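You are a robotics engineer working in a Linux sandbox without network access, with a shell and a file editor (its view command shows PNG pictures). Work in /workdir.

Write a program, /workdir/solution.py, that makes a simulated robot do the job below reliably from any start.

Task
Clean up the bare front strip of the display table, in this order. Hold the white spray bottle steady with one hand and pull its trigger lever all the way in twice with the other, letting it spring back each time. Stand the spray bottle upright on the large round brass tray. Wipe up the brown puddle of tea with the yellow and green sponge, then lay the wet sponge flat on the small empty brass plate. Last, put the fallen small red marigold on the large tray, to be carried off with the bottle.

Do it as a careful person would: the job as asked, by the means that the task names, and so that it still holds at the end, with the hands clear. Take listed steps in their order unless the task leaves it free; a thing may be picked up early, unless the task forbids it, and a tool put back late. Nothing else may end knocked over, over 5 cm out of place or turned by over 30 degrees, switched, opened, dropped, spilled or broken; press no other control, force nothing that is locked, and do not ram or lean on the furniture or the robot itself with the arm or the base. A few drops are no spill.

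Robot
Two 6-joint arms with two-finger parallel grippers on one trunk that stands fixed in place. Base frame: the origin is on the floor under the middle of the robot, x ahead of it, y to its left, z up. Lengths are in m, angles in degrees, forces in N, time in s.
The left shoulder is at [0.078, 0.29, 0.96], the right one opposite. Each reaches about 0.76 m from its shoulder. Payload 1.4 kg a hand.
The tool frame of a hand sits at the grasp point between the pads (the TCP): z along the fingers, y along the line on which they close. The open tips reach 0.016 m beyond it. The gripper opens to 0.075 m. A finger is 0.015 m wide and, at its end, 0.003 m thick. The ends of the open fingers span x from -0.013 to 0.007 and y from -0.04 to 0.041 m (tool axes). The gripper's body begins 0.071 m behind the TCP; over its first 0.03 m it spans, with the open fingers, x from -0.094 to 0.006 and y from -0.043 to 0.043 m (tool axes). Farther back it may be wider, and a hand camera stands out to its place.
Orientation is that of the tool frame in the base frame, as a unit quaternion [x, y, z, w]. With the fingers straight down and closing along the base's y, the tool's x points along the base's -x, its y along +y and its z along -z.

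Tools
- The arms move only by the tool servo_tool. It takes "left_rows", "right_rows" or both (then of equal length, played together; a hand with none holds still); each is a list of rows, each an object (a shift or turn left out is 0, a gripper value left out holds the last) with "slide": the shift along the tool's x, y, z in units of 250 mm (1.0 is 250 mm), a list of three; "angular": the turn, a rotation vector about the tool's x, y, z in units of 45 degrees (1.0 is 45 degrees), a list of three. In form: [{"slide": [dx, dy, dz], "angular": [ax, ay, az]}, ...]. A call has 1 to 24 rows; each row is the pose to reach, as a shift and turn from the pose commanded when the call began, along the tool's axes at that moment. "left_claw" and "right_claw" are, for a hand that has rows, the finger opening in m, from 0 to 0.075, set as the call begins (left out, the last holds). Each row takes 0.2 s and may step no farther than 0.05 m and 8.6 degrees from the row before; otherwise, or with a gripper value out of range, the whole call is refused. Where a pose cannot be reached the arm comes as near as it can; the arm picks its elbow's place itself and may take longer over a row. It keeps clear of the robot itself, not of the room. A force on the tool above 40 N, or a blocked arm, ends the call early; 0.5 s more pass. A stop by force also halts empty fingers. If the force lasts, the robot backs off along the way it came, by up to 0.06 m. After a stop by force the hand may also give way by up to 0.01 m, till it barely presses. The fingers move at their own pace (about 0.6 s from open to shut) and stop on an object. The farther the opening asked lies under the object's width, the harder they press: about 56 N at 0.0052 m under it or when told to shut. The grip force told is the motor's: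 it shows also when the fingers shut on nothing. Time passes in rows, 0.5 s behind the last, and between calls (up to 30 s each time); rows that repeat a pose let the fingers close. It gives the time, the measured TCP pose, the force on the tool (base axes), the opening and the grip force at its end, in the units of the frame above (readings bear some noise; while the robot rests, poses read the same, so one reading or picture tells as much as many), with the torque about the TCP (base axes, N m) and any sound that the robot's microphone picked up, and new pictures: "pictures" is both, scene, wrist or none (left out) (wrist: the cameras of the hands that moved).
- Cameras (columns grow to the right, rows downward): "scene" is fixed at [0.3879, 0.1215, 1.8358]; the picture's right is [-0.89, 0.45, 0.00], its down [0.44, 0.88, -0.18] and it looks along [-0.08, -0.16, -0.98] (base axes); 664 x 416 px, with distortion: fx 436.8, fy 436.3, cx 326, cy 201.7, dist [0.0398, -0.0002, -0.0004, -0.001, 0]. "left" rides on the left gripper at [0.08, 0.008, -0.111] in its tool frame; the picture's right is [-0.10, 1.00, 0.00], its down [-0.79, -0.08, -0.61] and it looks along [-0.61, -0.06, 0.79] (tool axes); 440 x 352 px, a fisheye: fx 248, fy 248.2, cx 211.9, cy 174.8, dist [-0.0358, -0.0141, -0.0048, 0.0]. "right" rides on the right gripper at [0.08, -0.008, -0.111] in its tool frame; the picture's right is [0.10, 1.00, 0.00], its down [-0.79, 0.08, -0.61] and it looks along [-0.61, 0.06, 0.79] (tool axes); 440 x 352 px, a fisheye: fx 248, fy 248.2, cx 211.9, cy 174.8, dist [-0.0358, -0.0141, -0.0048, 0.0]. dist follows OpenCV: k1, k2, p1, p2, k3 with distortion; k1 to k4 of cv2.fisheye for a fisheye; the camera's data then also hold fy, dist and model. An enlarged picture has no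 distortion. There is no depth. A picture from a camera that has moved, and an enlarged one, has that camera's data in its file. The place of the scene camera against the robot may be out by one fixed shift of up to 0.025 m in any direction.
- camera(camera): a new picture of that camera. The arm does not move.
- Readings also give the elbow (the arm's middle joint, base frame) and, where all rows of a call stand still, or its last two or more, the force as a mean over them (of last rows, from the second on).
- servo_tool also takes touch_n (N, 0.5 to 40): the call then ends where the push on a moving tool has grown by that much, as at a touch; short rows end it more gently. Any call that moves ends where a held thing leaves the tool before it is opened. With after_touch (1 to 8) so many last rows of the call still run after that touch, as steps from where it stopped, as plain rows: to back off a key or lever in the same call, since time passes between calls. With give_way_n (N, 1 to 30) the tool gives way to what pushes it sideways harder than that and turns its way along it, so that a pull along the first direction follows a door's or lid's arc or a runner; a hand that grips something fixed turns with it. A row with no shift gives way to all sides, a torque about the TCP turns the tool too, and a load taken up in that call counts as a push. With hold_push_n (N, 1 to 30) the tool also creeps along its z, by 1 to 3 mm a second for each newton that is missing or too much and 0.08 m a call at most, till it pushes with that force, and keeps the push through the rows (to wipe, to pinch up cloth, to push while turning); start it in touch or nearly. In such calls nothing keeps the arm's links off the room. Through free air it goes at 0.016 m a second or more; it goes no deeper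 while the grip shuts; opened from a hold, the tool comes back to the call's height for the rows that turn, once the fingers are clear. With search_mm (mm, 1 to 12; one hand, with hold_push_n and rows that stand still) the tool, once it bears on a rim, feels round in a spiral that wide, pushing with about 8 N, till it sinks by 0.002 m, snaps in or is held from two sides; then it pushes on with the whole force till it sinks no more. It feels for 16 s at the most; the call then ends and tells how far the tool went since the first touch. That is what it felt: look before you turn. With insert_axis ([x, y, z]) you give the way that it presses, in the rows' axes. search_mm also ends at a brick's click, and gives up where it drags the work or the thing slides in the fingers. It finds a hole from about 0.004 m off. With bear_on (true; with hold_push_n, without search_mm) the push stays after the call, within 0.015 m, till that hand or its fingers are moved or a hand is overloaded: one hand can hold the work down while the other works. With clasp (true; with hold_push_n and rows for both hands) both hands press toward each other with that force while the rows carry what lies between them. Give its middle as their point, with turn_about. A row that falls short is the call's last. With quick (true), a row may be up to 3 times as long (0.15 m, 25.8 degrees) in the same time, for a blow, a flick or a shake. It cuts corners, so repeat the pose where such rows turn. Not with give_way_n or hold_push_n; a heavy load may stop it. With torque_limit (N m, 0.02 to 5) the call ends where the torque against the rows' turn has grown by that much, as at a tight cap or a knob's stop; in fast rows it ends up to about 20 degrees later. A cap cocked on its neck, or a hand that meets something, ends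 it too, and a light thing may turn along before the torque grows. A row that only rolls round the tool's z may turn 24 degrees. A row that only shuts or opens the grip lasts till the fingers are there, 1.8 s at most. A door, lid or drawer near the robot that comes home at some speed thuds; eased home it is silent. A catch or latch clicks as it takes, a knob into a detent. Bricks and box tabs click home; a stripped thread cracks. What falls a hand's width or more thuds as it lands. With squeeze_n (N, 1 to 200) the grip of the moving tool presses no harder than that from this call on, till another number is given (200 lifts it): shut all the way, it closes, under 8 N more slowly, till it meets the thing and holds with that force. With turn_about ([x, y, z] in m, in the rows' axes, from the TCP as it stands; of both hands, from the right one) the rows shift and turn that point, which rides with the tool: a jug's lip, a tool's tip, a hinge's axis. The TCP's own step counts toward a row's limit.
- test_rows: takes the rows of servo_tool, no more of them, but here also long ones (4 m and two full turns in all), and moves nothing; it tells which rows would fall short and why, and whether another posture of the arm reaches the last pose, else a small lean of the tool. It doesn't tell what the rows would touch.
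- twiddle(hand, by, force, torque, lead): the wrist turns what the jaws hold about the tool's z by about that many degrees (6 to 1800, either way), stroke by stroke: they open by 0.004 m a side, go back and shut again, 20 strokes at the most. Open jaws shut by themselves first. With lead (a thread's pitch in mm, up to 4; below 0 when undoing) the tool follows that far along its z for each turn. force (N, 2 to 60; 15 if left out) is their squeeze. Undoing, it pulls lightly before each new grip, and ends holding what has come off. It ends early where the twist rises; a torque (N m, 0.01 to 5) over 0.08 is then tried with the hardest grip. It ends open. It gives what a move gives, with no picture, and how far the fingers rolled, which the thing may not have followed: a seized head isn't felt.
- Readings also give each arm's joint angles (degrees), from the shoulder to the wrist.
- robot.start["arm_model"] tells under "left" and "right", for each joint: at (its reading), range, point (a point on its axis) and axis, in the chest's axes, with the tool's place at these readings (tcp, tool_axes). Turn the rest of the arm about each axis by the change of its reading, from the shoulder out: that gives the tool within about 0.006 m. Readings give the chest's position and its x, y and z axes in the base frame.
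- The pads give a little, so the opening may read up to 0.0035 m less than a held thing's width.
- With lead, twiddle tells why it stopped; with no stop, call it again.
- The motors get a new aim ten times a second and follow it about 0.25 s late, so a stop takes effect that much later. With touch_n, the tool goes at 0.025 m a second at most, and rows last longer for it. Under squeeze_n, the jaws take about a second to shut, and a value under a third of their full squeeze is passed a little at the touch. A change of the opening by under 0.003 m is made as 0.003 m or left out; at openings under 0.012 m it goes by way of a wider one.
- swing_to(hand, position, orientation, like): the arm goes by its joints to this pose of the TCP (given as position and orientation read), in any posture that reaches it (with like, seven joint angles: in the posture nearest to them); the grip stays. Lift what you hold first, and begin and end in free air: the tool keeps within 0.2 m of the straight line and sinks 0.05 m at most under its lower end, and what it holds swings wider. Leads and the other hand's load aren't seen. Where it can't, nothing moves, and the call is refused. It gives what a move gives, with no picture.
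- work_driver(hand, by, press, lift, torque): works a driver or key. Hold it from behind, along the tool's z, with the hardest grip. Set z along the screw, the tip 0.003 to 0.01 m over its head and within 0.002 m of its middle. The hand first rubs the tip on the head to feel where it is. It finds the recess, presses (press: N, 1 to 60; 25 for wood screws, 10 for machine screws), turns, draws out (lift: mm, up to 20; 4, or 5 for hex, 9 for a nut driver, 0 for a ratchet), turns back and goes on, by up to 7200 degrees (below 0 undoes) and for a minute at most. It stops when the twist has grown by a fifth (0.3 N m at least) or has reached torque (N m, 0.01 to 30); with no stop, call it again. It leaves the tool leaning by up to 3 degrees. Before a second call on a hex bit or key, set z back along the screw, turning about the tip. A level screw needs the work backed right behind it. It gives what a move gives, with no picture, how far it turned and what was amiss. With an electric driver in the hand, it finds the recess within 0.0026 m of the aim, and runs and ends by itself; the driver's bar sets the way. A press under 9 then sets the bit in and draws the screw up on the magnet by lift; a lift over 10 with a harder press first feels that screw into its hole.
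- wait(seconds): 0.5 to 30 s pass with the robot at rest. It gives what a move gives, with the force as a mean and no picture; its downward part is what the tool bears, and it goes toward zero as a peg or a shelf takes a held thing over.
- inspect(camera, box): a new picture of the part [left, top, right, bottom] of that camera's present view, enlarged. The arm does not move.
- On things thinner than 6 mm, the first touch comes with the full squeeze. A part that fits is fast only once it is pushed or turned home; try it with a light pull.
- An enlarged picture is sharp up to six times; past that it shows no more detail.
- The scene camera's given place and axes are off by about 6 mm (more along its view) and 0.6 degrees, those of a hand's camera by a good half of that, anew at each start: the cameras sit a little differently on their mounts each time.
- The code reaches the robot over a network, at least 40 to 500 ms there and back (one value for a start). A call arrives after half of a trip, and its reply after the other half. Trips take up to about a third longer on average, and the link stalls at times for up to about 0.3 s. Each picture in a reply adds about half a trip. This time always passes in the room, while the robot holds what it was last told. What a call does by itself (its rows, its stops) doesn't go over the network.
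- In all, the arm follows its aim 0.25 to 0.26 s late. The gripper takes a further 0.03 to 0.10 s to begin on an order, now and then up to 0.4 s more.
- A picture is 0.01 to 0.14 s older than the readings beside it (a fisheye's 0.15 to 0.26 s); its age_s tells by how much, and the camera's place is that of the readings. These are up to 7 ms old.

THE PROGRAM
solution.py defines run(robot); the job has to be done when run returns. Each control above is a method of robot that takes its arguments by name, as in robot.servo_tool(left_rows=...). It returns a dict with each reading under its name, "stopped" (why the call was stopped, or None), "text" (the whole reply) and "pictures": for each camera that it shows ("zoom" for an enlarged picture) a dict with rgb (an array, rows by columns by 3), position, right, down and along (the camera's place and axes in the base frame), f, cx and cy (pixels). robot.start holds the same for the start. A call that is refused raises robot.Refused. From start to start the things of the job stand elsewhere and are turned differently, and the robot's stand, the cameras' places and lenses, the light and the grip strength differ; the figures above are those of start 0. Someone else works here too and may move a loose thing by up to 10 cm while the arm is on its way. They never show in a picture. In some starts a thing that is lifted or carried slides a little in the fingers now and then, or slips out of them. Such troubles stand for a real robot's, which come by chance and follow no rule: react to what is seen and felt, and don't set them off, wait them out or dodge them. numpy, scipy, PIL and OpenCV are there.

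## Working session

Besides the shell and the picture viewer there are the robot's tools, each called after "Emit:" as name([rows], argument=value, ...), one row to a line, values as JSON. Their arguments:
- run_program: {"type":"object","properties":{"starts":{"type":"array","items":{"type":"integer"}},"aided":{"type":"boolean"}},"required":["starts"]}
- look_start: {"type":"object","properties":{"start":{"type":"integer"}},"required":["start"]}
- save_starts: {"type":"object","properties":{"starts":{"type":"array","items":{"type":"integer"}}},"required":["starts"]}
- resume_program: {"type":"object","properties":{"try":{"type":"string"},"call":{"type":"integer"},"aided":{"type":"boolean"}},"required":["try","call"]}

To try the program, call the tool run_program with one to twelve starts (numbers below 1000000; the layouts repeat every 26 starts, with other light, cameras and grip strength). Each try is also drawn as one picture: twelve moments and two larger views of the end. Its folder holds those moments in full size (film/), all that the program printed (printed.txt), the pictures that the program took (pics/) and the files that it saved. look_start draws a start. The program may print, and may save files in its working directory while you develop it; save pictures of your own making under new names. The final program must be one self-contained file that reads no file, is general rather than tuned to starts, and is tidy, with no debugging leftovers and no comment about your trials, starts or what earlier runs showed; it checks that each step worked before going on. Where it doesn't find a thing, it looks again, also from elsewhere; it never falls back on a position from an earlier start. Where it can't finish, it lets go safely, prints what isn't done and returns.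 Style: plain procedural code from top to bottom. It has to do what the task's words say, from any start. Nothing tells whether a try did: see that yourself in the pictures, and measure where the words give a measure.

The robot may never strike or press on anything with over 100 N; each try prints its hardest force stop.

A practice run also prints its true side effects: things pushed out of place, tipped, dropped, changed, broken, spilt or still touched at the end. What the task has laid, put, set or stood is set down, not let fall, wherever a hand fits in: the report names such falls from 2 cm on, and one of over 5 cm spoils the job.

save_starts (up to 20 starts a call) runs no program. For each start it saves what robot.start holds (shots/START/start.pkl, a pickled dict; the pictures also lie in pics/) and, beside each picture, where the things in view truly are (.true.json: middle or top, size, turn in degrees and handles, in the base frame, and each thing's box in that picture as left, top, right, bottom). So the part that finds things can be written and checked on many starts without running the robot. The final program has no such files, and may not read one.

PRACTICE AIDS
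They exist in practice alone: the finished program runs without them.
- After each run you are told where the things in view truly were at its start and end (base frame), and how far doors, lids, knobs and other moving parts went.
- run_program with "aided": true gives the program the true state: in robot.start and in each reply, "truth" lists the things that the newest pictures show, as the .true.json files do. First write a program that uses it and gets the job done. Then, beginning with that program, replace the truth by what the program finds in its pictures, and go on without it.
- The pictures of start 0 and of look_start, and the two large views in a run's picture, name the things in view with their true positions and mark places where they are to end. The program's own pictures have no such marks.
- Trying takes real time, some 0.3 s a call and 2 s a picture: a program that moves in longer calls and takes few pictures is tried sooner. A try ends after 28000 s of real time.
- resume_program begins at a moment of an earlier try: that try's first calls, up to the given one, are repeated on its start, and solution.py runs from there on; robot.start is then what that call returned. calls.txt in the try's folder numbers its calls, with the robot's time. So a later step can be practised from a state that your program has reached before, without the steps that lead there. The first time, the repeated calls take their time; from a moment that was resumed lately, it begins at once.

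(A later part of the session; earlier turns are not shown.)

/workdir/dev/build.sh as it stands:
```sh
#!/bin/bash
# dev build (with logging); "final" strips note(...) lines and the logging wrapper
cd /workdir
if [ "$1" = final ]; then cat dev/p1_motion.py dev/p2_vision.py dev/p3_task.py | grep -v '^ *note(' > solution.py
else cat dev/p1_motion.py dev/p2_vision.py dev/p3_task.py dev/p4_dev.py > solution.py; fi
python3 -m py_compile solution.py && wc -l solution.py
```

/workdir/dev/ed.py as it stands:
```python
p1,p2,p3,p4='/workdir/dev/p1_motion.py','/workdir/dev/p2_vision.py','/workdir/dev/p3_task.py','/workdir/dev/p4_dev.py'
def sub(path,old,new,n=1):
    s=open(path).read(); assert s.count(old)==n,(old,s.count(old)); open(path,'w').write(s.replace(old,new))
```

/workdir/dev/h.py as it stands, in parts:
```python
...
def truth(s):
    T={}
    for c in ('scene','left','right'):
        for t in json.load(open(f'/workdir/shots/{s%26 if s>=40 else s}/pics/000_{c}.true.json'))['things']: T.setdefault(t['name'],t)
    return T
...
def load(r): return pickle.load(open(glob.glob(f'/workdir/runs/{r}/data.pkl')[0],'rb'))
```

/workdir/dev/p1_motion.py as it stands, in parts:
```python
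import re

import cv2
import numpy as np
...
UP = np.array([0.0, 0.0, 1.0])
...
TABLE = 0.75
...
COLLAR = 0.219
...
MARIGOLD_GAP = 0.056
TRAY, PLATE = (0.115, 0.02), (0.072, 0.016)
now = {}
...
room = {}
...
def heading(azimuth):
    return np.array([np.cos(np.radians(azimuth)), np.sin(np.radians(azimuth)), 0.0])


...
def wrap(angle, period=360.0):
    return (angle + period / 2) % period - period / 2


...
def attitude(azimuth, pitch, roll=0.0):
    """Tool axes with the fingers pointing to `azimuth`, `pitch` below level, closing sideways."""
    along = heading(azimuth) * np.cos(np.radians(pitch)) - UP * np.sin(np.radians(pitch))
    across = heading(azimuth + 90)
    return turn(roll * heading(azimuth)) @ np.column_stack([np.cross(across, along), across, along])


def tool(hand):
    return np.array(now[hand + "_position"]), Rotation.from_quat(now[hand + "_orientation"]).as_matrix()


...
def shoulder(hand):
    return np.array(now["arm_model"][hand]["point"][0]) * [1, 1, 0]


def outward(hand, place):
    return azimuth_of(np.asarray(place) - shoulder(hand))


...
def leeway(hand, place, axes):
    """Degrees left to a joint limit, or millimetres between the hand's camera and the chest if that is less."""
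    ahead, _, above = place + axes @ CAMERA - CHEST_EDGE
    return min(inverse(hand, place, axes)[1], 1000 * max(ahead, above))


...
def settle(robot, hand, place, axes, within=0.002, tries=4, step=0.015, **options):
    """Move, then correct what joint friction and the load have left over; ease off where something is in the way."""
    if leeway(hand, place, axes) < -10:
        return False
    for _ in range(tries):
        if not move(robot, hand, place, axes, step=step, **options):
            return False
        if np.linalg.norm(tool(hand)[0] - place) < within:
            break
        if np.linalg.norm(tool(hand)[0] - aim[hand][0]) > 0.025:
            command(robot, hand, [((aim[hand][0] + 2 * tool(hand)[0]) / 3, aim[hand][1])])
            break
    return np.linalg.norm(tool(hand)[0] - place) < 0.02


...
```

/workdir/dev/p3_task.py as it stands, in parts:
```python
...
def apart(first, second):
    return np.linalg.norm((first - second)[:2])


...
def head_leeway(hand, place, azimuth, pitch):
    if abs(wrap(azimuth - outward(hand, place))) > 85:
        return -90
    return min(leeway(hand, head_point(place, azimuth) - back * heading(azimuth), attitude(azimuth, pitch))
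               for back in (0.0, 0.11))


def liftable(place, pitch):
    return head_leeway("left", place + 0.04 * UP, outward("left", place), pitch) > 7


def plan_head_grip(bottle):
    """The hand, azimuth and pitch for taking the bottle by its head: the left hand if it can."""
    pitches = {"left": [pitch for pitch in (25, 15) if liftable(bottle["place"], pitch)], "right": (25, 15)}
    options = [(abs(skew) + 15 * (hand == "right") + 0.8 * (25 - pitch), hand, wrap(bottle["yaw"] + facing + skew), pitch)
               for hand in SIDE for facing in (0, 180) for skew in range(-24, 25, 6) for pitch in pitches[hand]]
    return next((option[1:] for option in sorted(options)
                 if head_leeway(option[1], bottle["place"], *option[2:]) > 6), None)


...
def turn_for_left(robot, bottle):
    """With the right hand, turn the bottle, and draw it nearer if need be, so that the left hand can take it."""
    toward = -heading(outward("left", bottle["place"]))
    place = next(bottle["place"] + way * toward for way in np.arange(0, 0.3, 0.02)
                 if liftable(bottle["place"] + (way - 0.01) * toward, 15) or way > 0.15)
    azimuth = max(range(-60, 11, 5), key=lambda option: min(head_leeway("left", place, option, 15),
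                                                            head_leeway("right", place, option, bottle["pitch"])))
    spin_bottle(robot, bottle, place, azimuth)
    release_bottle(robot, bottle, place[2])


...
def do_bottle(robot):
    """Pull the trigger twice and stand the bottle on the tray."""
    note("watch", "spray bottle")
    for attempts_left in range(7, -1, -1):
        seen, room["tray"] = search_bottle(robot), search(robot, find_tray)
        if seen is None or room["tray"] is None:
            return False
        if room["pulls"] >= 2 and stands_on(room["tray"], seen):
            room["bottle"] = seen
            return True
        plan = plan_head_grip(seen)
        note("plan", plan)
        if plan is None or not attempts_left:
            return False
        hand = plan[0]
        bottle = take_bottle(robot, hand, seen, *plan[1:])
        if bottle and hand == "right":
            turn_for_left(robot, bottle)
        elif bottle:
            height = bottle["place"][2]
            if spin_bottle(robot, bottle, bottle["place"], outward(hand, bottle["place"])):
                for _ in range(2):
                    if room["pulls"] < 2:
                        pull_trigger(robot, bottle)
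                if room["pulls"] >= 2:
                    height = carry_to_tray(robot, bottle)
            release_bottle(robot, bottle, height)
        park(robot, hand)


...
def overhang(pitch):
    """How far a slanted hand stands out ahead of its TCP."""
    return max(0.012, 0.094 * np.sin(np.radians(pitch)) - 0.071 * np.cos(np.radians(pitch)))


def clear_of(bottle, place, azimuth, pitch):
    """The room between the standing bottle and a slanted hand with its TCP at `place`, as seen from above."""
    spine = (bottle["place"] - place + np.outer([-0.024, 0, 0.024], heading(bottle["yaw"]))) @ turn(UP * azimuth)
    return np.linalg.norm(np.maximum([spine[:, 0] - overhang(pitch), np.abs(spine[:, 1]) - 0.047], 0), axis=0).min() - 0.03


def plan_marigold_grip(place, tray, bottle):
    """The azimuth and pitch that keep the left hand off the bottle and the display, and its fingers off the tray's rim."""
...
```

```bash
cd /workdir && python3 - <<'EOF'
exec(open('/workdir/dev/ed.py').read())
sub(p3,'''def liftable(place, pitch):
    return head_leeway("left", place + 0.04 * UP, outward("left", place), pitch) > 7


def plan_head_grip(bottle):
    """The hand, azimuth and pitch for taking the bottle by its head: the left hand if it can."""
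    pitches = {"left": [pitch for pitch in (25, 15) if liftable(bottle["place"], pitch)], "right": (25, 15)}
    options = [(abs(skew) + 15 * (hand == "right") + 0.8 * (25 - pitch), hand, wrap(bottle["yaw"] + facing + skew), pitch)
               for hand in SIDE for facing in (0, 180) for skew in range(-24, 25, 6) for pitch in pitches[hand]]
    return next((option[1:] for option in sorted(options)
                 if head_leeway(option[1], bottle["place"], *option[2:]) > 6), None)
''','''def lift_leeway(place, pitch):
    return head_leeway("left", place + 0.04 * UP, outward("left", place), pitch)


def plan_head_grip(bottle, failed):
    """The hand, azimuth and pitch for taking the bottle by its head: the left hand if it can, and not at full stretch.

    Grips like the `failed` ones come last."""
    lift = {pitch: lift_leeway(bottle["place"], pitch) for pitch in (25, 15)}
    options = []
    for hand, facing, skew, pitch in product(SIDE, (0, 180), range(-24, 25, 6), lift):
        azimuth = wrap(bottle["yaw"] + facing + skew)
        spare = min(head_leeway(hand, bottle["place"], azimuth, pitch), lift[pitch] if hand == "left" else 90)
        repeats = sum(other[::2] == (hand, pitch) and abs(wrap(other[1] - azimuth)) < 15 for other in failed)
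        if spare > 6:
            options.append((abs(skew) + 15 * (hand == "right") + 0.8 * (25 - pitch) + 4 * max(0, 14 - spare) + 7 * repeats,
                            hand, azimuth, pitch))
    return min(options)[1:] if options else None
''')
sub(p3,'''                 if liftable(bottle["place"] + (way - 0.01) * toward, 15) or way > 0.15)''','''                 if lift_leeway(bottle["place"] + way * toward, 15) > 16 or way > 0.15)''')
sub(p1,'''import re
''','''import re
from itertools import product
''')
sub(p3,'''    note("watch", "spray bottle")
''','''    note("watch", "spray bottle")
    failed = []
''')
sub(p3,'''plan = plan_head_grip(seen)''','''plan = plan_head_grip(seen, failed)''')
sub(p3,'''        if bottle and hand == "right":
            turn_for_left(robot, bottle)
        elif bottle:
''','''        if bottle is None:
            failed.append(plan)
        elif hand == "right":
            turn_for_left(robot, bottle)
        else:
''')
EOF
cat > dev/t28.py <<'EOF'
exec(open('/workdir/dev/h.py').read()+open('/workdir/dev/p3_task.py').read())
def note(*a): pass
S=pickle.load(open('/workdir/shots/0/start.pkl','rb'));now.update(S)
for s in range(26):
    T=truth(s); b=dict(place=np.r_[T['spray bottle']['centre'][:2],TABLE+COLLAR],yaw=T['spray bottle']['yaw']+180)
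    out=f"{s} r={apart(b['place'],shoulder('left')):.2f}"; failed=[]; t=time.time()
    for k in range(4):
        plan=plan_head_grip(b,failed); failed.append(plan)
        out+=f" | {plan[0][0]} sk{wrap(plan[1]-b['yaw'],180):.0f} p{plan[2]} L{head_leeway(plan[0],b['place'],*plan[1:]):.0f}"
    t=(time.time()-t)/4
    tray=np.array(T['large brass tray']['centre']);m=np.array(T['red marigold']['centre']);room['cloth']=tray[0]+.14
    g=plan_marigold_grip(m,tray,dict(place=tray+[0,.01,.2],yaw=outward('left',tray)-30))
    out+=f" {t:.1f}s || m r={apart(m,shoulder('left')):.2f} p{g[1]} L"+str([int(leeway('left',m+h*UP,attitude(*g))) for h in (.01,.05)])
    sp=dict(place=np.array(T['sponge']['centre']))
    print(out)
EOF
python3 dev/t28.py
```

```text
0 r=0.64 | l sk12 p15 L17 | l sk12 p15 L17 | r sk-12 p25 L24 | l sk24 p25 L13 0.2s || m r=0.43 p50 L[49, 49]
1 r=0.56 | l sk0 p25 L31 | l sk0 p25 L31 | l sk0 p15 L37 | l sk0 p25 L31 0.2s || m r=0.50 p50 L[40, 39]
2 r=0.64 | l sk6 p15 L14 | l sk6 p15 L14 | l sk24 p25 L15 | r sk-12 p25 L18 0.2s || m r=0.53 p50 L[34, 33]
3 r=0.60 | l sk0 p25 L19 | l sk0 p25 L19 | l sk0 p15 L27 | l sk0 p25 L19 0.2s || m r=0.50 p50 L[40, 39]
4 r=0.66 | l sk12 p15 L14 | l sk12 p15 L14 | r sk-12 p25 L13 | l sk12 p15 L14 0.3s || m r=0.59 p50 L[21, 20]
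5 r=0.57 | l sk0 p25 L23 | l sk0 p25 L23 | l sk0 p15 L26 | l sk0 p25 L23 0.2s || m r=0.49 p50 L[41, 40]
6 r=0.53 | l sk-12 p25 L22 | r sk0 p25 L41 | l sk-12 p25 L22 | l sk-12 p15 L14 0.1s || m r=0.44 p50 L[49, 48]
7 r=0.61 | l sk0 p15 L16 | l sk-12 p25 L15 | l sk0 p15 L16 | r sk0 p25 L28 0.1s || m r=0.56 p50 L[29, 28]
8 r=0.56 | l sk-6 p25 L18 | l sk0 p15 L14 | l sk-6 p25 L18 | l sk0 p15 L14 0.2s || m r=0.54 p50 L[33, 32]
9 r=0.69 | r sk0 p25 L27 | r sk0 p25 L27 | r sk0 p15 L34 | r sk0 p25 L27 0.2s || m r=0.64 p50 L[6, 4]
10 r=0.62 | r sk0 p25 L23 | r sk0 p25 L23 | r sk0 p15 L15 | l sk12 p15 L13 0.2s || m r=0.53 p50 L[35, 34]
11 r=0.63 | l sk-6 p25 L14 | l sk0 p15 L20 | l sk-6 p25 L14 | l sk0 p15 L20 0.1s || m r=0.51 p50 L[38, 38]
12 r=0.58 | l sk0 p25 L18 | l sk0 p25 L18 | l sk0 p15 L22 | l sk0 p25 L18 0.1s || m r=0.52 p50 L[36, 35]
13 r=0.60 | l sk0 p25 L20 | l sk0 p25 L20 | l sk0 p15 L27 | l sk0 p25 L20 0.2s || m r=0.58 p50 L[25, 24]
14 r=0.60 | r sk0 p25 L25 | l sk12 p15 L18 | l sk18 p25 L13 | r sk0 p25 L25 0.2s || m r=0.50 p50 L[40, 39]
15 r=0.56 | l sk0 p25 L32 | l sk0 p25 L32 | l sk0 p15 L38 | l sk0 p25 L32 0.1s || m r=0.53 p45 L[34, 33]
16 r=0.62 | l sk0 p25 L19 | l sk0 p25 L19 | l sk0 p15 L27 | l sk0 p25 L19 0.2s || m r=0.57 p50 L[27, 26]
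17 r=0.57 | l sk0 p25 L28 | l sk0 p25 L28 | l sk0 p15 L34 | l sk0 p25 L28 0.1s || m r=0.48 p50 L[42, 42]
18 r=0.64 | l sk0 p25 L17 | l sk0 p15 L25 | l sk0 p25 L17 | l sk0 p15 L25 0.1s || m r=0.63 p50 L[11, 10]
19 r=0.58 | l sk12 p25 L16 | l sk6 p15 L17 | r sk0 p25 L21 | l sk12 p25 L16 0.3s || m r=0.49 p50 L[42, 41]
20 r=0.62 | r sk0 p25 L27 | r sk0 p25 L27 | r sk0 p15 L22 | r sk0 p25 L27 0.2s || m r=0.53 p50 L[34, 33]
21 r=0.62 | l sk0 p15 L15 | l sk12 p25 L14 | l sk0 p15 L15 | l sk12 p25 L14 0.3s || m r=0.54 p50 L[33, 32]
22 r=0.56 | l sk0 p25 L31 | l sk0 p25 L31 | l sk0 p15 L37 | l sk0 p25 L31 0.2s || m r=0.51 p50 L[39, 38]
23 r=0.55 | l sk0 p25 L19 | l sk0 p25 L19 | l sk0 p15 L17 | l sk0 p25 L19 0.2s || m r=0.57 p45 L[28, 27]
24 r=0.68 | r sk0 p25 L34 | r sk0 p25 L34 | r sk0 p15 L39 | r sk0 p25 L34 0.2s || m r=0.66 p45 L[6, 4]
25 r=0.66 | r sk0 p25 L35 | r sk0 p25 L35 | r sk0 p15 L41 | r sk0 p25 L35 0.2s || m r=0.58 p50 L[25, 24]
```

```bash
cd /workdir && grep -H "grip<take_from_table l" runs/02[1-6]_*/log.txt | awk '{for(i=1;i<=NF;i++) if($i=="p") p=$(i+1); if (p<48) print}' | sed 's/ err \[[^]]*\]//; s/runs.//; s/log.txt//' | cut -c1-170; for r in 026_start139 023_start128; do grep "take_from_table l\|# near" runs/$r/log.txt | tail -16 | sed 's/  */ /g; s/settle<take_from_table//' | cut -c1-140; echo; done
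```

```text
023_start128/:184 grip<take_from_table l n10 at [0.6608 0.005  0.7685] sag [ 2 -7  7] az -25.9 p 39.8 r -0.6 F [-1.4, 0.6, 1.3] gap 0.023 5.3
 # near {place=[ 0.474 -0.0973 0.7819] yaw=92.86 lean=[-2.3 -2.2] match=0.9682}
 # near {place=[ 0.4736 -0.0968 0.7828] yaw=93.18 lean=[-2.3 -2.2] match=0.9586}
 # near {place=[0.6299 0.0065 0.7573] yaw=2.977e-06 lean=[0. 0.] match=0.9171}
 # near {place=[0.6309 0.0031 0.759 ] yaw=9.783e-06 lean=[0. 0.] match=0.904}
165 grip<take_from_table l n10 at [0.6303 0.0005 0.7658] err [-0.1 -1.5 -2.5] sag [ 3 -3 11] az -27.7 p 49.6 r -0.3 F [-7.3, 3.9, 0.9] gap 0
166  l n3 at [0.6241 0.0062 0.7728] err [ -6.3 2.8 -23. ] sag [ -4 0 -12] az -27.4 p 52.4 r -0.1 F [-3.8, 1.8, -1.6] gap 0.0245 4.5
167  l n2 at [0.631 0.0037 0.7969] err [-0.4 0.8 1.3] sag [ -4 1 -11] az -27.5 p 50.1 r -0.1 F [-0.8, -0.4, -2.2] gap 0.0245 4.2

 # near {place=[ 0.438 -0.0943 0.781 ] yaw=39.75 lean=[-4. 6.1] match=0.8366}
 # near None
 # near {place=[ 0.4384 -0.0944 0.7816] yaw=39.49 lean=[-3.8 5.8] match=0.844}
 # near None
 # near {place=[ 0.4382 -0.0942 0.7819] yaw=39.48 lean=[-3.7 5.6] match=0.8453}
 # near None
 # near {place=[ 0.4379 -0.0935 0.7815] yaw=39.7 lean=[-3.7 5.7] match=0.8366}
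 # near {place=[ 0.4368 -0.093 0.7724] yaw=37.32 lean=[-11.7 13.4] match=0.7062}
 # near {place=[0.6596 0.0071 0.7602] yaw=4.563e-06 lean=[0. 0.] match=0.8892}
 # near {place=[0.6597 0.0062 0.7624] yaw=-6.47e-06 lean=[-0. 0.] match=0.8502}
184 grip<take_from_table l n10 at [0.6608 0.005 0.7685] err [-0.1 -2.1 -1.1] sag [ 2 -7 7] az -25.9 p 39.8 r -0.6 F [-1.4, 0.6, 1.3] gap 0.0
185  l n3 at [0.6549 0.0078 0.7793] err [ -4.6 1.2 -19.2] sag [ -3 -6 -12] az -26.1 p 41.1 r -0.2 F [5.0, -3.1, -3.0] gap 0.023 4.6
186  l n2 at [0.6571 0.008 0.7967] err [-2.8 1.7 -1.8] sag [ -5 -4 -14] az -26.1 p 40.9 r -0.0 F [5.9, -2.9, -2.3] gap 0.023 4.6
```

```bash
cd /workdir && python3 - <<'EOF'
exec(open('/workdir/dev/ed.py').read())
sub(p3,'4 * max(0, 14 - spare)','2.5 * max(0, 19 - spare)')
sub(p3,'''    options = []
    for azimuth in outward("left", place) + np.arange(-60, 121, 10):
        fingers = [place + side * (MARIGOLD_GAP / 2 + 0.004) * heading(azimuth + 90) for side in (-1, 1)]
        off_rim = min(abs(apart(finger, tray) - TRAY[0]) for finger in fingers)
        for pitch in (50, 45, 40):
            off_cloth = room["cloth"] - place[0] - np.abs(heading(azimuth)) @ [overhang(pitch), 0.045, 0]
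            options.append((min(clear_of(bottle, place, azimuth, pitch), 0.04) + 2 * min(off_rim, 0.025) + min(off_cloth, -0.01)
                            + 0.001 * pitch - 0.0002 * abs(azimuth - outward("left", place)), azimuth, pitch))
    return next((option[1:] for option in sorted(options, reverse=True)
                 if leeway("left", place + 0.05 * UP, attitude(*option[1:])) > 4), None)
''','''    options = []
    for swerve, pitch in product(range(-60, 121, 10), (50, 45, 40)):
        azimuth = outward("left", place) + swerve
        fingers = [place + side * (MARIGOLD_GAP / 2 + 0.004) * heading(azimuth + 90) for side in (-1, 1)]
        off_rim = min(abs(apart(finger, tray) - TRAY[0]) for finger in fingers)
        off_cloth = room["cloth"] - place[0] - np.abs(heading(azimuth)) @ [overhang(pitch), 0.045, 0]
        off_bottle = clear_of(bottle, place, azimuth, pitch)
        spare = leeway("left", place + 0.05 * UP, attitude(azimuth, pitch))
        if spare > 4:
            options.append((min(off_bottle, 0.04) + 2 * min(off_rim, 0.025) + min(off_cloth, -0.01)
                            + 0.002 * min(spare, 12) + 0.001 * pitch - 0.0002 * abs(swerve), azimuth, pitch))
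    return max(options)[1:] if options else None
''')
EOF
python3 dev/t28.py | cut -d'|' -f1,2,6,7 | paste - - ; dev/build.sh
```

```text
0 r=0.64 | l sk18 p15 L20 || m r=0.43 p50 L[49, 49]	1 r=0.56 | l sk0 p25 L31 || m r=0.50 p50 L[40, 39]
2 r=0.64 | l sk12 p15 L18 || m r=0.53 p50 L[34, 33]	3 r=0.60 | l sk0 p25 L19 || m r=0.50 p50 L[40, 39]
4 r=0.66 | l sk18 p15 L17 || m r=0.59 p50 L[21, 20]	5 r=0.57 | l sk0 p25 L23 || m r=0.49 p50 L[41, 40]
6 r=0.53 | l sk-12 p25 L22 || m r=0.44 p50 L[49, 48]	7 r=0.61 | l sk-6 p15 L20 || m r=0.56 p50 L[29, 28]
8 r=0.56 | l sk-6 p25 L18 || m r=0.54 p50 L[33, 32]	9 r=0.69 | r sk0 p25 L27 || m r=0.64 p45 L[15, 14]
10 r=0.62 | r sk0 p25 L23 || m r=0.53 p50 L[35, 34]	11 r=0.63 | l sk0 p15 L20 || m r=0.51 p50 L[38, 38]
12 r=0.58 | l sk0 p25 L18 || m r=0.52 p50 L[36, 35]	13 r=0.60 | l sk0 p25 L20 || m r=0.58 p50 L[25, 24]
14 r=0.60 | r sk0 p25 L25 || m r=0.50 p50 L[40, 39]	15 r=0.56 | l sk0 p25 L32 || m r=0.53 p45 L[34, 33]
16 r=0.62 | l sk0 p25 L19 || m r=0.57 p50 L[27, 26]	17 r=0.57 | l sk0 p25 L28 || m r=0.48 p50 L[42, 42]
18 r=0.64 | l sk0 p15 L25 || m r=0.63 p45 L[19, 18]	19 r=0.58 | r sk0 p25 L21 || m r=0.49 p50 L[42, 41]
20 r=0.62 | r sk0 p25 L27 || m r=0.53 p50 L[34, 33]	21 r=0.62 | l sk6 p15 L19 || m r=0.54 p50 L[33, 32]
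22 r=0.56 | l sk0 p25 L31 || m r=0.51 p50 L[39, 38]	23 r=0.55 | l sk0 p25 L19 || m r=0.57 p45 L[28, 27]
24 r=0.68 | r sk0 p25 L34 || m r=0.66 p40 L[13, 12]	25 r=0.66 | r sk0 p25 L35 || m r=0.58 p50 L[25, 24]
1381 solution.py
```

```bash
cd /workdir && python3 - <<'EOF'
exec(open('/workdir/dev/ed.py').read())
sub(p1,'''    return np.linalg.norm(tool(hand)[0] - place) < 0.02
''','''    return not now["stopped"] and np.linalg.norm(tool(hand)[0] - place) < 0.02
''')
EOF
dev/build.sh; cat dev/ok.py
```

```text
1381 solution.py
# one line per run: events and end geometry from the log and the last truth
exec(open('/workdir/dev/h.py').read())
for r in sorted(glob.glob(f'/workdir/runs/{sys.argv[1]}_*/log.txt')):
    r=r.split('/')[-2];log=open(f'/workdir/runs/{r}/log.txt').read()
    f=lambda p:re.findall(p,log)
    print(r[4:],'plans',len(f('# plan ')),'clicks',len(f('click')),'foot',[x[:5] for x in f(r'foot reach (\S+)')],'tea',f(r'tea left (\d+)'),
          'grips',len(f('grip<take_from_table')),'stops',[x[:60] for x in f(r'STOP stopped (.*)')],'heard',set(f(r'heard: (\w+)'))-{'click'},'fallback',len(f(r'# search \S+ (?:left|right)')),'none',len(f(r'None\n')))
```

Emit:
run_program(starts=[141,148,149,151,154,156,158,160], aided=true)

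```text
start 141: the program ran to its end; ended at 250 s after 160 calls; force stops 0; side effects: none; picture: runs/028_start141/film.png
truly, at the start (base frame, m): spray bottle middle [0.583, -0.057, 0.885], turned -178.0 degrees; spray bottle trigger middle [0.62, -0.055, 0.975], turned to -0.0 degrees (shut 0.0, open 20.0); large brass tray middle [0.494, 0.349, 0.76], turned -172.0 degrees; sponge middle [0.455, -0.109, 0.766]; empty brass plate middle [0.478, -0.334, 0.758], turned 114.0 degrees; red marigold middle [0.537, 0.125, 0.762], turned 38.0 degrees
truly, at the end (base frame, m): spray bottle middle [0.488, 0.337, 0.889], turned 160.0 degrees; spray bottle trigger middle [0.523, 0.325, 0.979], turned to -0.0 degrees (shut 0.0, open 20.0); large brass tray middle [0.494, 0.349, 0.76], turned -172.0 degrees; sponge middle [0.482, -0.334, 0.77]; empty brass plate middle [0.478, -0.334, 0.758], turned 114.0 degrees; red marigold middle [0.463, 0.276, 0.766], turned 128.0 degrees
truly, parts that move: spray bottle trigger turns from 0 (shut) to 20 (open) degrees: -0 at the start, -0 to 20 on the way, -0 at the end; canopy tassel turns from -60 (shut) to 60 (open) degrees: 0 at the start, 0 to 0 on the way, 0 at the end; canopy tassel turns from -60 (shut) to 60 (open) degrees: 0 at the start, 0 to 0 on the way, 0 at the end; rose-frocked doll rider turns from -70 (shut) to 70 (open) degrees: -0 at the start, -0 to -0 on the way, -0 at the end; swing switch turns from 0 (shut) to 24 (open) degrees: -0 at the start, -0 to -0 on the way, -0 at the end; blue-frocked doll rider turns from -70 (shut) to 70 (open) degrees: -0 at the start, -0 to -0 on the way, -0 at the end; canopy tassel turns from -60 (shut) to 60 (open) degrees: 0 at the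 start, 0 to 0 on the way, 0 at the end; umbrella ride canopy turns from 0 (shut) to 360 (open) degrees: -0 at the start, -0 to -0 on the way, -0 at the end
The whole job is done.

start 148: the program ran to its end; ended at 206 s after 156 calls; force stops 0; side effects: none; picture: runs/028_start148/film.png
truly, at the start (base frame, m): spray bottle middle [0.576, -0.085, 0.885], turned -22.0 degrees; spray bottle trigger middle [0.542, -0.072, 0.975], turned to -0.0 degrees (shut 0.0, open 20.0); large brass tray middle [0.49, 0.208, 0.76], turned 83.0 degrees; sponge middle [0.405, -0.168, 0.766]; empty brass plate middle [0.499, -0.36, 0.758], turned -151.0 degrees; red marigold middle [0.609, 0.0, 0.762], turned -111.0 degrees
truly, at the end (base frame, m): spray bottle middle [0.498, 0.232, 0.889], turned -41.0 degrees; spray bottle trigger middle [0.47, 0.256, 0.979], turned to -0.0 degrees (shut 0.0, open 20.0); large brass tray middle [0.49, 0.208, 0.76], turned 83.0 degrees; sponge middle [0.501, -0.359, 0.77]; empty brass plate middle [0.499, -0.36, 0.758], turned -151.0 degrees; red marigold middle [0.469, 0.146, 0.766], turned -58.0 degrees
truly, parts that move: spray bottle trigger turns from 0 (shut) to 20 (open) degrees: -0 at the start, -0 to 20 on the way, -0 at the end; canopy tassel turns from -60 (shut) to 60 (open) degrees: 0 at the start, 0 to 0 on the way, 0 at the end; canopy tassel turns from -60 (shut) to 60 (open) degrees: 0 at the start, 0 to 0 on the way, 0 at the end; rose-frocked doll rider turns from -70 (shut) to 70 (open) degrees: -0 at the start, -0 to -0 on the way, -0 at the end; blue-frocked doll rider turns from -70 (shut) to 70 (open) degrees: -0 at the start, -0 to -0 on the way, -0 at the end; umbrella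 ride canopy turns from 0 (shut) to 360 (open) degrees: -0 at the start, -0 to -0 on the way, -0 at the end; canopy tassel turns from -60 (shut) to 60 (open) degrees: 0 at the start, 0 to 0 on the way, 0 at the end; swing switch turns from 0 (shut) to 24 (open) degrees: -0 at the start, -0 to -0 on the way, -0 at the end
The whole job is done.

start 149: the program ran to its end; ended at 246 s after 149 calls; force stops 0; side effects: sponge was laid on the spill, not wiped over it; picture: runs/028_start149/film.png
truly, at the start (base frame, m): spray bottle middle [0.53, -0.043, 0.885], turned -96.0 degrees; spray bottle trigger middle [0.534, -0.006, 0.975], turned to -0.0 degrees (shut 0.0, open 20.0); large brass tray middle [0.444, 0.339, 0.76], turned 3.0 degrees; sponge middle [0.337, -0.084, 0.766]; empty brass plate middle [0.424, -0.258, 0.758], turned 142.0 degrees; red marigold middle [0.491, 0.076, 0.762], turned -175.0 degrees; carousel switch middle [0.674, -0.429, 0.802], turned to -0.0 degrees (shut 0.0, open 24.0); umbrella switch middle [0.674, -0.382, 0.802], turned to -0.0 degrees (shut 0.0, open 24.0); lights switch middle [0.675, -0.476, 0.802], turned to 24.0 degrees (shut 0.0, open 24.0)
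truly, at the end (base frame, m): spray bottle middle [0.445, 0.329, 0.889], turned 156.0 degrees; spray bottle trigger middle [0.478, 0.315, 0.979], turned to -0.0 degrees (shut 0.0, open 20.0); large brass tray middle [0.444, 0.339, 0.76], turned 3.0 degrees; sponge middle [0.337, -0.084, 0.766]; empty brass plate middle [0.424, -0.258, 0.758], turned 142.0 degrees; red marigold middle [0.491, 0.076, 0.762], turned -175.0 degrees
truly, parts that move: spray bottle trigger turns from 0 (shut) to 20 (open) degrees: -0 at the start, -0 to 20 on the way, -0 at the end; carousel switch turns from 0 (shut) to 24 (open) degrees: -0 at the start, -0 to -0 on the way, -0 at the end; umbrella switch turns from 0 (shut) to 24 (open) degrees: -0 at the start, -0 to -0 on the way, -0 at the end; lights switch turns from 0 (shut) to 24 (open) degrees: 24 at the start, 24 to 24 on the way, 24 at the end; swing switch turns from 0 (shut) to 24 (open) degrees: -0 at the start, -0 to -0 on the way, -0 at the end; blonde doll's left arm turns from 0 (shut) to 130 (open) degrees: 6 at the start, 6 to 6 on the way, 6 at the end; blonde doll's right arm turns from 0 (shut) to 130 (open) degrees: 61.5 at the start, 61.5 to 61.5 on the way, 61.5 at the end; speed dial turns from 0 (shut) to 120 (open) degrees: 60 at the start, 60 to 60 on the way, 60 at the end
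Not done: wiping up the tea; laying the sponge on the plate; putting the marigold on the tray

start 151: the program ran to its end; ended at 225 s after 151 calls; force stops 0; side effects: none; picture: runs/028_start151/film.png
truly, at the start (base frame, m): spray bottle middle [0.601, -0.006, 0.885], turned 102.0 degrees; spray bottle trigger middle [0.608, -0.041, 0.975], turned to -0.0 degrees (shut 0.0, open 20.0); large brass tray middle [0.462, 0.255, 0.76], turned -94.0 degrees; sponge middle [0.41, -0.266, 0.766]; empty brass plate middle [0.569, -0.297, 0.758], turned 103.0 degrees; red marigold middle [0.561, 0.101, 0.762], turned -81.0 degrees
truly, at the end (base frame, m): spray bottle middle [0.459, 0.253, 0.889], turned 144.0 degrees; spray bottle trigger middle [0.488, 0.232, 0.979], turned to -0.0 degrees (shut 0.0, open 20.0); large brass tray middle [0.462, 0.255, 0.76], turned -94.0 degrees; sponge middle [0.565, -0.296, 0.77]; empty brass plate middle [0.569, -0.297, 0.758], turned 103.0 degrees; red marigold middle [0.42, 0.183, 0.766], turned -17.0 degrees
truly, parts that move: spray bottle trigger turns from 0 (shut) to 20 (open) degrees: -0 at the start, -0 to 20 on the way, -0 at the end; blue-frocked doll rider turns from -70 (shut) to 70 (open) degrees: -0 at the start, -0 to -0 on the way, -0 at the end; rose-frocked doll rider turns from -70 (shut) to 70 (open) degrees: -0 at the start, -0 to -0 on the way, -0 at the end; umbrella ride canopy turns from 0 (shut) to 360 (open) degrees: -0 at the start, -0 to -0 on the way, -0 at the end; purple-frocked doll's right arm turns from 0 (shut) to 130 (open) degrees: 2 at the start, 2 to 2 on the way, 2 at the end; purple-frocked doll's left arm turns from 0 (shut) to 130 (open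) degrees: 8 at the start, 8 to 8 on the way, 8 at the end; black-hatted doll rider turns from -70 (shut) to 70 (open) degrees: 0 at the start, 0 to 0 on the way, 0 at the end; canopy tassel turns from -60 (shut) to 60 (open) degrees: 0 at the start, 0 to 0 on the way, 0 at the end
The whole job is done.

start 154: the program ran to its end; ended at 281 s after 240 calls; force stops 0; side effects: none; picture: runs/028_start154/film.png
truly, at the start (base frame, m): spray bottle middle [0.596, -0.125, 0.885], turned 17.0 degrees; spray bottle trigger middle [0.56, -0.135, 0.975], turned to -0.0 degrees (shut 0.0, open 20.0); large brass tray middle [0.494, 0.254, 0.76], turned 91.0 degrees; sponge middle [0.44, -0.096, 0.766]; empty brass plate middle [0.475, -0.286, 0.758], turned -41.0 degrees; red marigold middle [0.65, 0.013, 0.762], turned -105.0 degrees
truly, at the end (base frame, m): spray bottle middle [0.499, 0.263, 0.889], turned -37.0 degrees; spray bottle trigger middle [0.469, 0.285, 0.979], turned to -0.0 degrees (shut 0.0, open 20.0); large brass tray middle [0.494, 0.254, 0.76], turned 91.0 degrees; sponge middle [0.475, -0.286, 0.77]; empty brass plate middle [0.475, -0.286, 0.758], turned -41.0 degrees; red marigold middle [0.454, 0.191, 0.766], turned -28.0 degrees
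truly, parts that move: spray bottle trigger turns from 0 (shut) to 20 (open) degrees: -0 at the start, -0 to 20 on the way, -0 at the end; swing switch turns from 0 (shut) to 24 (open) degrees: -0 at the start, -0 to -0 on the way, -0 at the end; umbrella switch turns from 0 (shut) to 24 (open) degrees: -0 at the start, -0 to -0 on the way, -0 at the end; canopy tassel turns from -60 (shut) to 60 (open) degrees: 0 at the start, 0 to 0 on the way, 0 at the end; rose-frocked doll rider turns from -70 (shut) to 70 (open) degrees: -0 at the start, -0 to -0 on the way, -0 at the end; blonde doll's right arm turns from 0 (shut) to 130 (open) degrees: 61.5 at the start, 61.5 to 61.5 on the way, 61.5 at the end; blonde doll's left arm turns from 0 (shut) to 130 (open) degrees: 6 at the start, 6 to 6 on the way, 6 at the end; blue-frocked doll rider turns from -70 (shut) to 70 (open) degrees: -0 at the start, -0 to -0 on the way, -0 at the end
The whole job is done.

start 156: the program ran to its end; ended at 247 s after 170 calls; force stops 0; side effects: none; picture: runs/028_start156/film.png
truly, at the start (base frame, m): spray bottle middle [0.498, -0.168, 0.885], turned -97.0 degrees; spray bottle trigger middle [0.503, -0.131, 0.975], turned to -0.0 degrees (shut 0.0, open 20.0); large brass tray middle [0.441, 0.246, 0.76], turned 166.0 degrees; sponge middle [0.392, -0.143, 0.766]; empty brass plate middle [0.41, -0.361, 0.758], turned -59.0 degrees; red marigold middle [0.413, 0.058, 0.762], turned -113.0 degrees
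truly, at the end (base frame, m): spray bottle middle [0.447, 0.252, 0.889], turned -39.0 degrees; large brass tray middle [0.441, 0.246, 0.76], turned 166.0 degrees; sponge middle [0.411, -0.362, 0.77]; empty brass plate middle [0.41, -0.361, 0.758], turned -59.0 degrees; red marigold middle [0.387, 0.185, 0.766], turned -20.0 degrees
truly, parts that move: spray bottle trigger turns from 0 (shut) to 20 (open) degrees: -0 at the start, -0 to 20 on the way, -0 at the end; rose-frocked doll rider turns from -70 (shut) to 70 (open) degrees: -0 at the start, -0 to -0 on the way, -0 at the end; blue-frocked doll rider turns from -70 (shut) to 70 (open) degrees: -0 at the start, -0 to -0 on the way, -0 at the end; umbrella ride canopy turns from 0 (shut) to 360 (open) degrees: -0 at the start, -0 to -0 on the way, -0 at the end; canopy tassel turns from -60 (shut) to 60 (open) degrees: 0 at the start, 0 to 0 on the way, 0 at the end; canopy tassel turns from -60 (shut) to 60 (open) degrees: 0 at the start, 0 to 0 on the way, 0 at the end; canopy tassel turns from -60 (shut) to 60 (open) degrees: 0 at the start, 0 to 0 on the way, 0 at the end; swing switch turns from 0 (shut) to 24 (open) degrees: -0 at the start, -0 to -0 on the way, -0 at the end
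The whole job is done.

start 158: the program ran to its end; ended at 219 s after 191 calls; force stops 0; side effects: none; picture: runs/028_start158/film.png
truly, at the start (base frame, m): spray bottle middle [0.563, -0.09, 0.885], turned -89.0 degrees; spray bottle trigger middle [0.563, -0.053, 0.975], turned to -0.0 degrees (shut 0.0, open 20.0); large brass tray middle [0.508, 0.255, 0.76], turned -93.0 degrees; sponge middle [0.462, -0.109, 0.766]; empty brass plate middle [0.453, -0.306, 0.758], turned -73.0 degrees; red marigold middle [0.546, 0.08, 0.762], turned -132.0 degrees
truly, at the end (base frame, m): spray bottle middle [0.527, 0.266, 0.889], turned 145.0 degrees; spray bottle trigger middle [0.557, 0.246, 0.979], turned to -0.0 degrees (shut 0.0, open 20.0); large brass tray middle [0.508, 0.255, 0.76], turned -93.0 degrees; sponge middle [0.454, -0.303, 0.77]; empty brass plate middle [0.453, -0.306, 0.758], turned -73.0 degrees; red marigold middle [0.489, 0.181, 0.766], turned -49.0 degrees
truly, parts that move: spray bottle trigger turns from 0 (shut) to 20 (open) degrees: -0 at the start, -0 to 20 on the way, -0 at the end; swing switch turns from 0 (shut) to 24 (open) degrees: -0 at the start, -0 to -0 on the way, -0 at the end; umbrella switch turns from 0 (shut) to 24 (open) degrees: -0 at the start, -0 to -0 on the way, -0 at the end; carousel switch turns from 0 (shut) to 24 (open) degrees: -0 at the start, -0 to -0 on the way, -0 at the end; lights switch turns from 0 (shut) to 24 (open) degrees: 24 at the start, 24 to 24 on the way, 24 at the end; blonde doll's left arm turns from 0 (shut) to 130 (open) degrees: 6 at the start, 6 to 6 on the way, 6 at the end; blonde doll's right arm turns from 0 (shut) to 130 (open) degrees: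 61.5 at the start, 61.5 to 61.5 on the way, 61.5 at the end; speed dial turns from 0 (shut) to 120 (open) degrees: 60 at the start, 60 to 60 on the way, 60 at the end
The whole job is done.

start 160: the program ran to its end; ended at 249 s after 204 calls; force stops 0; side effects: none; picture: runs/028_start160/film.png
truly, at the start (base frame, m): spray bottle middle [0.55, -0.138, 0.885], turned -90.0 degrees; spray bottle trigger middle [0.55, -0.101, 0.975], turned to -0.0 degrees (shut 0.0, open 20.0); large brass tray middle [0.464, 0.232, 0.76], turned 72.0 degrees; sponge middle [0.425, -0.141, 0.766]; empty brass plate middle [0.434, -0.304, 0.758], turned -110.0 degrees; red marigold middle [0.579, 0.015, 0.762], turned 11.0 degrees
truly, at the end (base frame, m): spray bottle middle [0.475, 0.244, 0.889], turned 142.0 degrees; large brass tray middle [0.464, 0.232, 0.76], turned 72.0 degrees; sponge middle [0.436, -0.303, 0.77]; empty brass plate middle [0.434, -0.304, 0.758], turned -110.0 degrees; red marigold middle [0.427, 0.16, 0.766], turned 87.0 degrees
truly, parts that move: spray bottle trigger turns from 0 (shut) to 20 (open) degrees: -0 at the start, -0 to 20 on the way, -0 at the end; swing switch turns from 0 (shut) to 24 (open) degrees: -0 at the start, -0 to -0 on the way, -0 at the end; umbrella switch turns from 0 (shut) to 24 (open) degrees: -0 at the start, -0 to -0 on the way, -0 at the end; carousel switch turns from 0 (shut) to 24 (open) degrees: -0 at the start, -0 to -0 on the way, -0 at the end; blonde doll's left arm turns from 0 (shut) to 130 (open) degrees: 6 at the start, 6 to 6 on the way, 6 at the end; blonde doll's right arm turns from 0 (shut) to 130 (open) degrees: 61.5 at the start, 61.5 to 61.5 on the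 way, 61.5 at the end; lights switch turns from 0 (shut) to 24 (open) degrees: 24 at the start, 24 to 24 on the way, 24 at the end; rose-frocked doll rider turns from -70 (shut) to 70 (open) degrees: -0 at the start, -0 to -0 on the way, -0 at the end
The whole job is done.
```

```bash
cd /workdir && python3 dev/ok.py 028; python3 dev/ok.py 026; awk '/foot reach/{f=1} f' runs/028_start149/log.txt | head -30 | sed 's/ err \[[^]]*\]//; s/  */ /g' | cut -c1-170
```

```text
start141 plans 1 clicks 2 foot ['0.058', '0.059'] tea ['0'] grips 2 stops ['in row 2 (right hand): the held thing left the tool; the com'] heard set() fallback 0 none 0
start148 plans 1 clicks 2 foot ['0.073', '0.073'] tea ['0'] grips 2 stops [] heard set() fallback 0 none 0
start149 plans 2 clicks 2 foot ['0.055'] tea [] grips 0 stops [] heard set() fallback 0 none 0
start151 plans 1 clicks 2 foot ['0.059', '0.059'] tea ['0'] grips 2 stops [] heard set() fallback 0 none 0
start154 plans 4 clicks 2 foot ['0.058', '0.058'] tea ['0'] grips 2 stops [] heard set() fallback 0 none 0
start156 plans 1 clicks 2 foot ['0.059', '0.059'] tea ['30', '0'] grips 2 stops [] heard set() fallback 0 none 0
start158 plans 2 clicks 2 foot ['0.069', '0.069'] tea ['0'] grips 2 stops [] heard set() fallback 0 none 0
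start160 plans 2 clicks 2 foot ['0.058', '0.058'] tea ['12', '0'] grips 2 stops [] heard set() fallback 0 none 0
start131 plans 1 clicks 2 foot ['0.086', '0.086'] tea ['39', '0'] grips 2 stops [] heard set() fallback 0 none 0
start139 plans 2 clicks 2 foot ['0.068', '0.068'] tea ['0'] grips 2 stops [] heard set() fallback 0 none 0
start140 plans 2 clicks 2 foot ['0.059', '0.059'] tea ['152', '0'] grips 2 stops [] heard set() fallback 0 none 0
start141 plans 8 clicks 0 foot [] tea [] grips 0 stops ['in row 3 (left hand): the force on the tool passed its limit', 'in row 2 (left hand): the force on the tool passed its limit', 'in row 1 (left hand): the force on the tool passed its limit', 'in row 1 (left hand): the force on the tool passed its limit', 'in row 1 (left hand): the force on the tool passed its limit', 'in row 2 (left hand): the force on the tool passed its limit'] heard set() fallback 0 none 0
start142 plans 1 clicks 2 foot ['0.085', '0.085'] tea ['0'] grips 2 stops [] heard set() fallback 0 none 0
start143 plans 1 clicks 2 foot ['0.058', '0.058'] tea ['54', '0'] grips 2 stops [] heard set() fallback 0 none 0
start144 plans 1 clicks 2 foot ['0.058', '0.058'] tea ['0'] grips 2 stops [] heard set() fallback 2 none 4
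start145 plans 1 clicks 2 foot ['0.058', '0.058'] tea ['36', '0'] grips 2 stops [] heard set() fallback 0 none 0
start146 plans 2 clicks 2 foot ['0.412', '0.074', '0.074'] tea ['0'] grips 2 stops ['in row 7 (left hand): the held thing left the tool; the comm'] heard set() fallback 0 none 0
start147 plans 1 clicks 2 foot ['0.058', '0.058'] tea ['0'] grips 2 stops [] heard set() fallback 0 none 0
 # foot reach 0.05542
90 look<search camera scene T:spong [0.337, -0.084, 0.766] yNone tNone z0
 # search find_sponge scene {place=[ 0.3235 -0.1082 0.782 ] yaw=-4.734 lean=[-0. 0.] match=0.9531}
91 look<search camera scene T:spong [0.337, -0.084, 0.766] yNone tNone z0
 # search find_plate scene {place=[ 0.4109 -0.2839 0.766 ] yaw=-3.312e-06 lean=[-0. -0.] match=0.9153}
92 look<search camera scene T:spong [0.337, -0.084, 0.766] yNone tNone z0
 # search find_marigold scene {place=[0.4791 0.0532 0.762 ] yaw=1.826e-08 lean=[ 0. -0.] match=0.839}
93 look<search camera scene T:spong [0.337, -0.084, 0.766] yNone tNone z0
 # search <lambda> scene {place=[0.385 0.046 0.75 ] points=3677}
94 fold_to<reach r n24 at [ 0.3251 -0.0621 0.8859] sag [ 2 -1 7] az -4.3 p 59.7 r 0.9 F [-1.2, 0.7, 2.2] gap 0.0749 0.1
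95 fold_to<reach r n2 at [ 0.3233 -0.0629 0.846 ] sag [2 1 8] az -4.3 p 59.7 r 0.9 F [-0.7, 0.5, 1.7] gap 0.0749 0.0
96 look<take_from_table camera right T:spong [0.337, -0.084, 0.766] yNone tNone z0
 # near {place=[ 0.3344 -0.0834 0.7855] yaw=-5.269 lean=[-0.3 1.8] match=0.9792}
97 fold_to<park r n23 at [ 0.1449 -0.4867 1.0695] sag [-4 4 0] az -65.5 p 59.2 r -0.3 F [2.1, 1.1, -2.3] gap 0.0749 0.1
98 look<search camera scene T:spong [0.337, -0.084, 0.766] yNone tNone z0
 # search find_sponge scene {place=[ 0.3234 -0.1082 0.782 ] yaw=-4.786 lean=[-0. -0.] match=0.9528}
99 look<search camera scene T:spong [0.337, -0.084, 0.766] yNone tNone z0
 # search find_plate scene {place=[ 0.4109 -0.284 0.766 ] yaw=-6.336e-06 lean=[-0. -0.] match=0.9152}
100 look<search camera scene T:spong [0.337, -0.084, 0.766] yNone tNone z0
 # search find_marigold scene {place=[0.4791 0.0532 0.762 ] yaw=-9.749e-07 lean=[ 0. -0.] match=0.8383}
101 fold_to<reach r n24 at [ 0.324 -0.0598 0.8855] sag [0 1 7] az -4.5 p 60.2 r 0.8 F [0.1, 1.0, 2.6] gap 0.0749 0.0
102 fold_to<reach r n2 at [ 0.3226 -0.0635 0.8449] sag [1 0 7] az -4.6 p 60.1 r 1.0 F [0.4, 1.1, 1.8] gap 0.0749 0.1
103 look<take_from_table camera right T:spong [0.337, -0.084, 0.766] yNone tNone z0
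 # near {place=[ 0.3344 -0.0836 0.7854] yaw=-5.22 lean=[-0.4 1.7] match=0.9794}
104 fold_to<park r n23 at [ 0.1459 -0.4863 1.0695] sag [-3 4 0] az -65.4 p 59.5 r -0.5 F [0.5, 1.9, -4.0] gap 0.0749 0.0
105 look<search camera scene T:spong [0.337, -0.084, 0.766] yNone tNone z0
 # search find_sponge scene {place=[ 0.3235 -0.1083 0.782 ] yaw=-4.783 lean=[-0. 0.] match=0.9529}
106 look<search camera scene T:spong [0.337, -0.084, 0.766] yNone tNone z0
 # search find_plate scene {place=[ 0.4109 -0.2839 0.766 ] yaw=-5.231e-06 lean=[-0. -0.] match=0.9145}
107 look<search camera scene T:spong [0.337, -0.084, 0.766] yNone tNone z0
```

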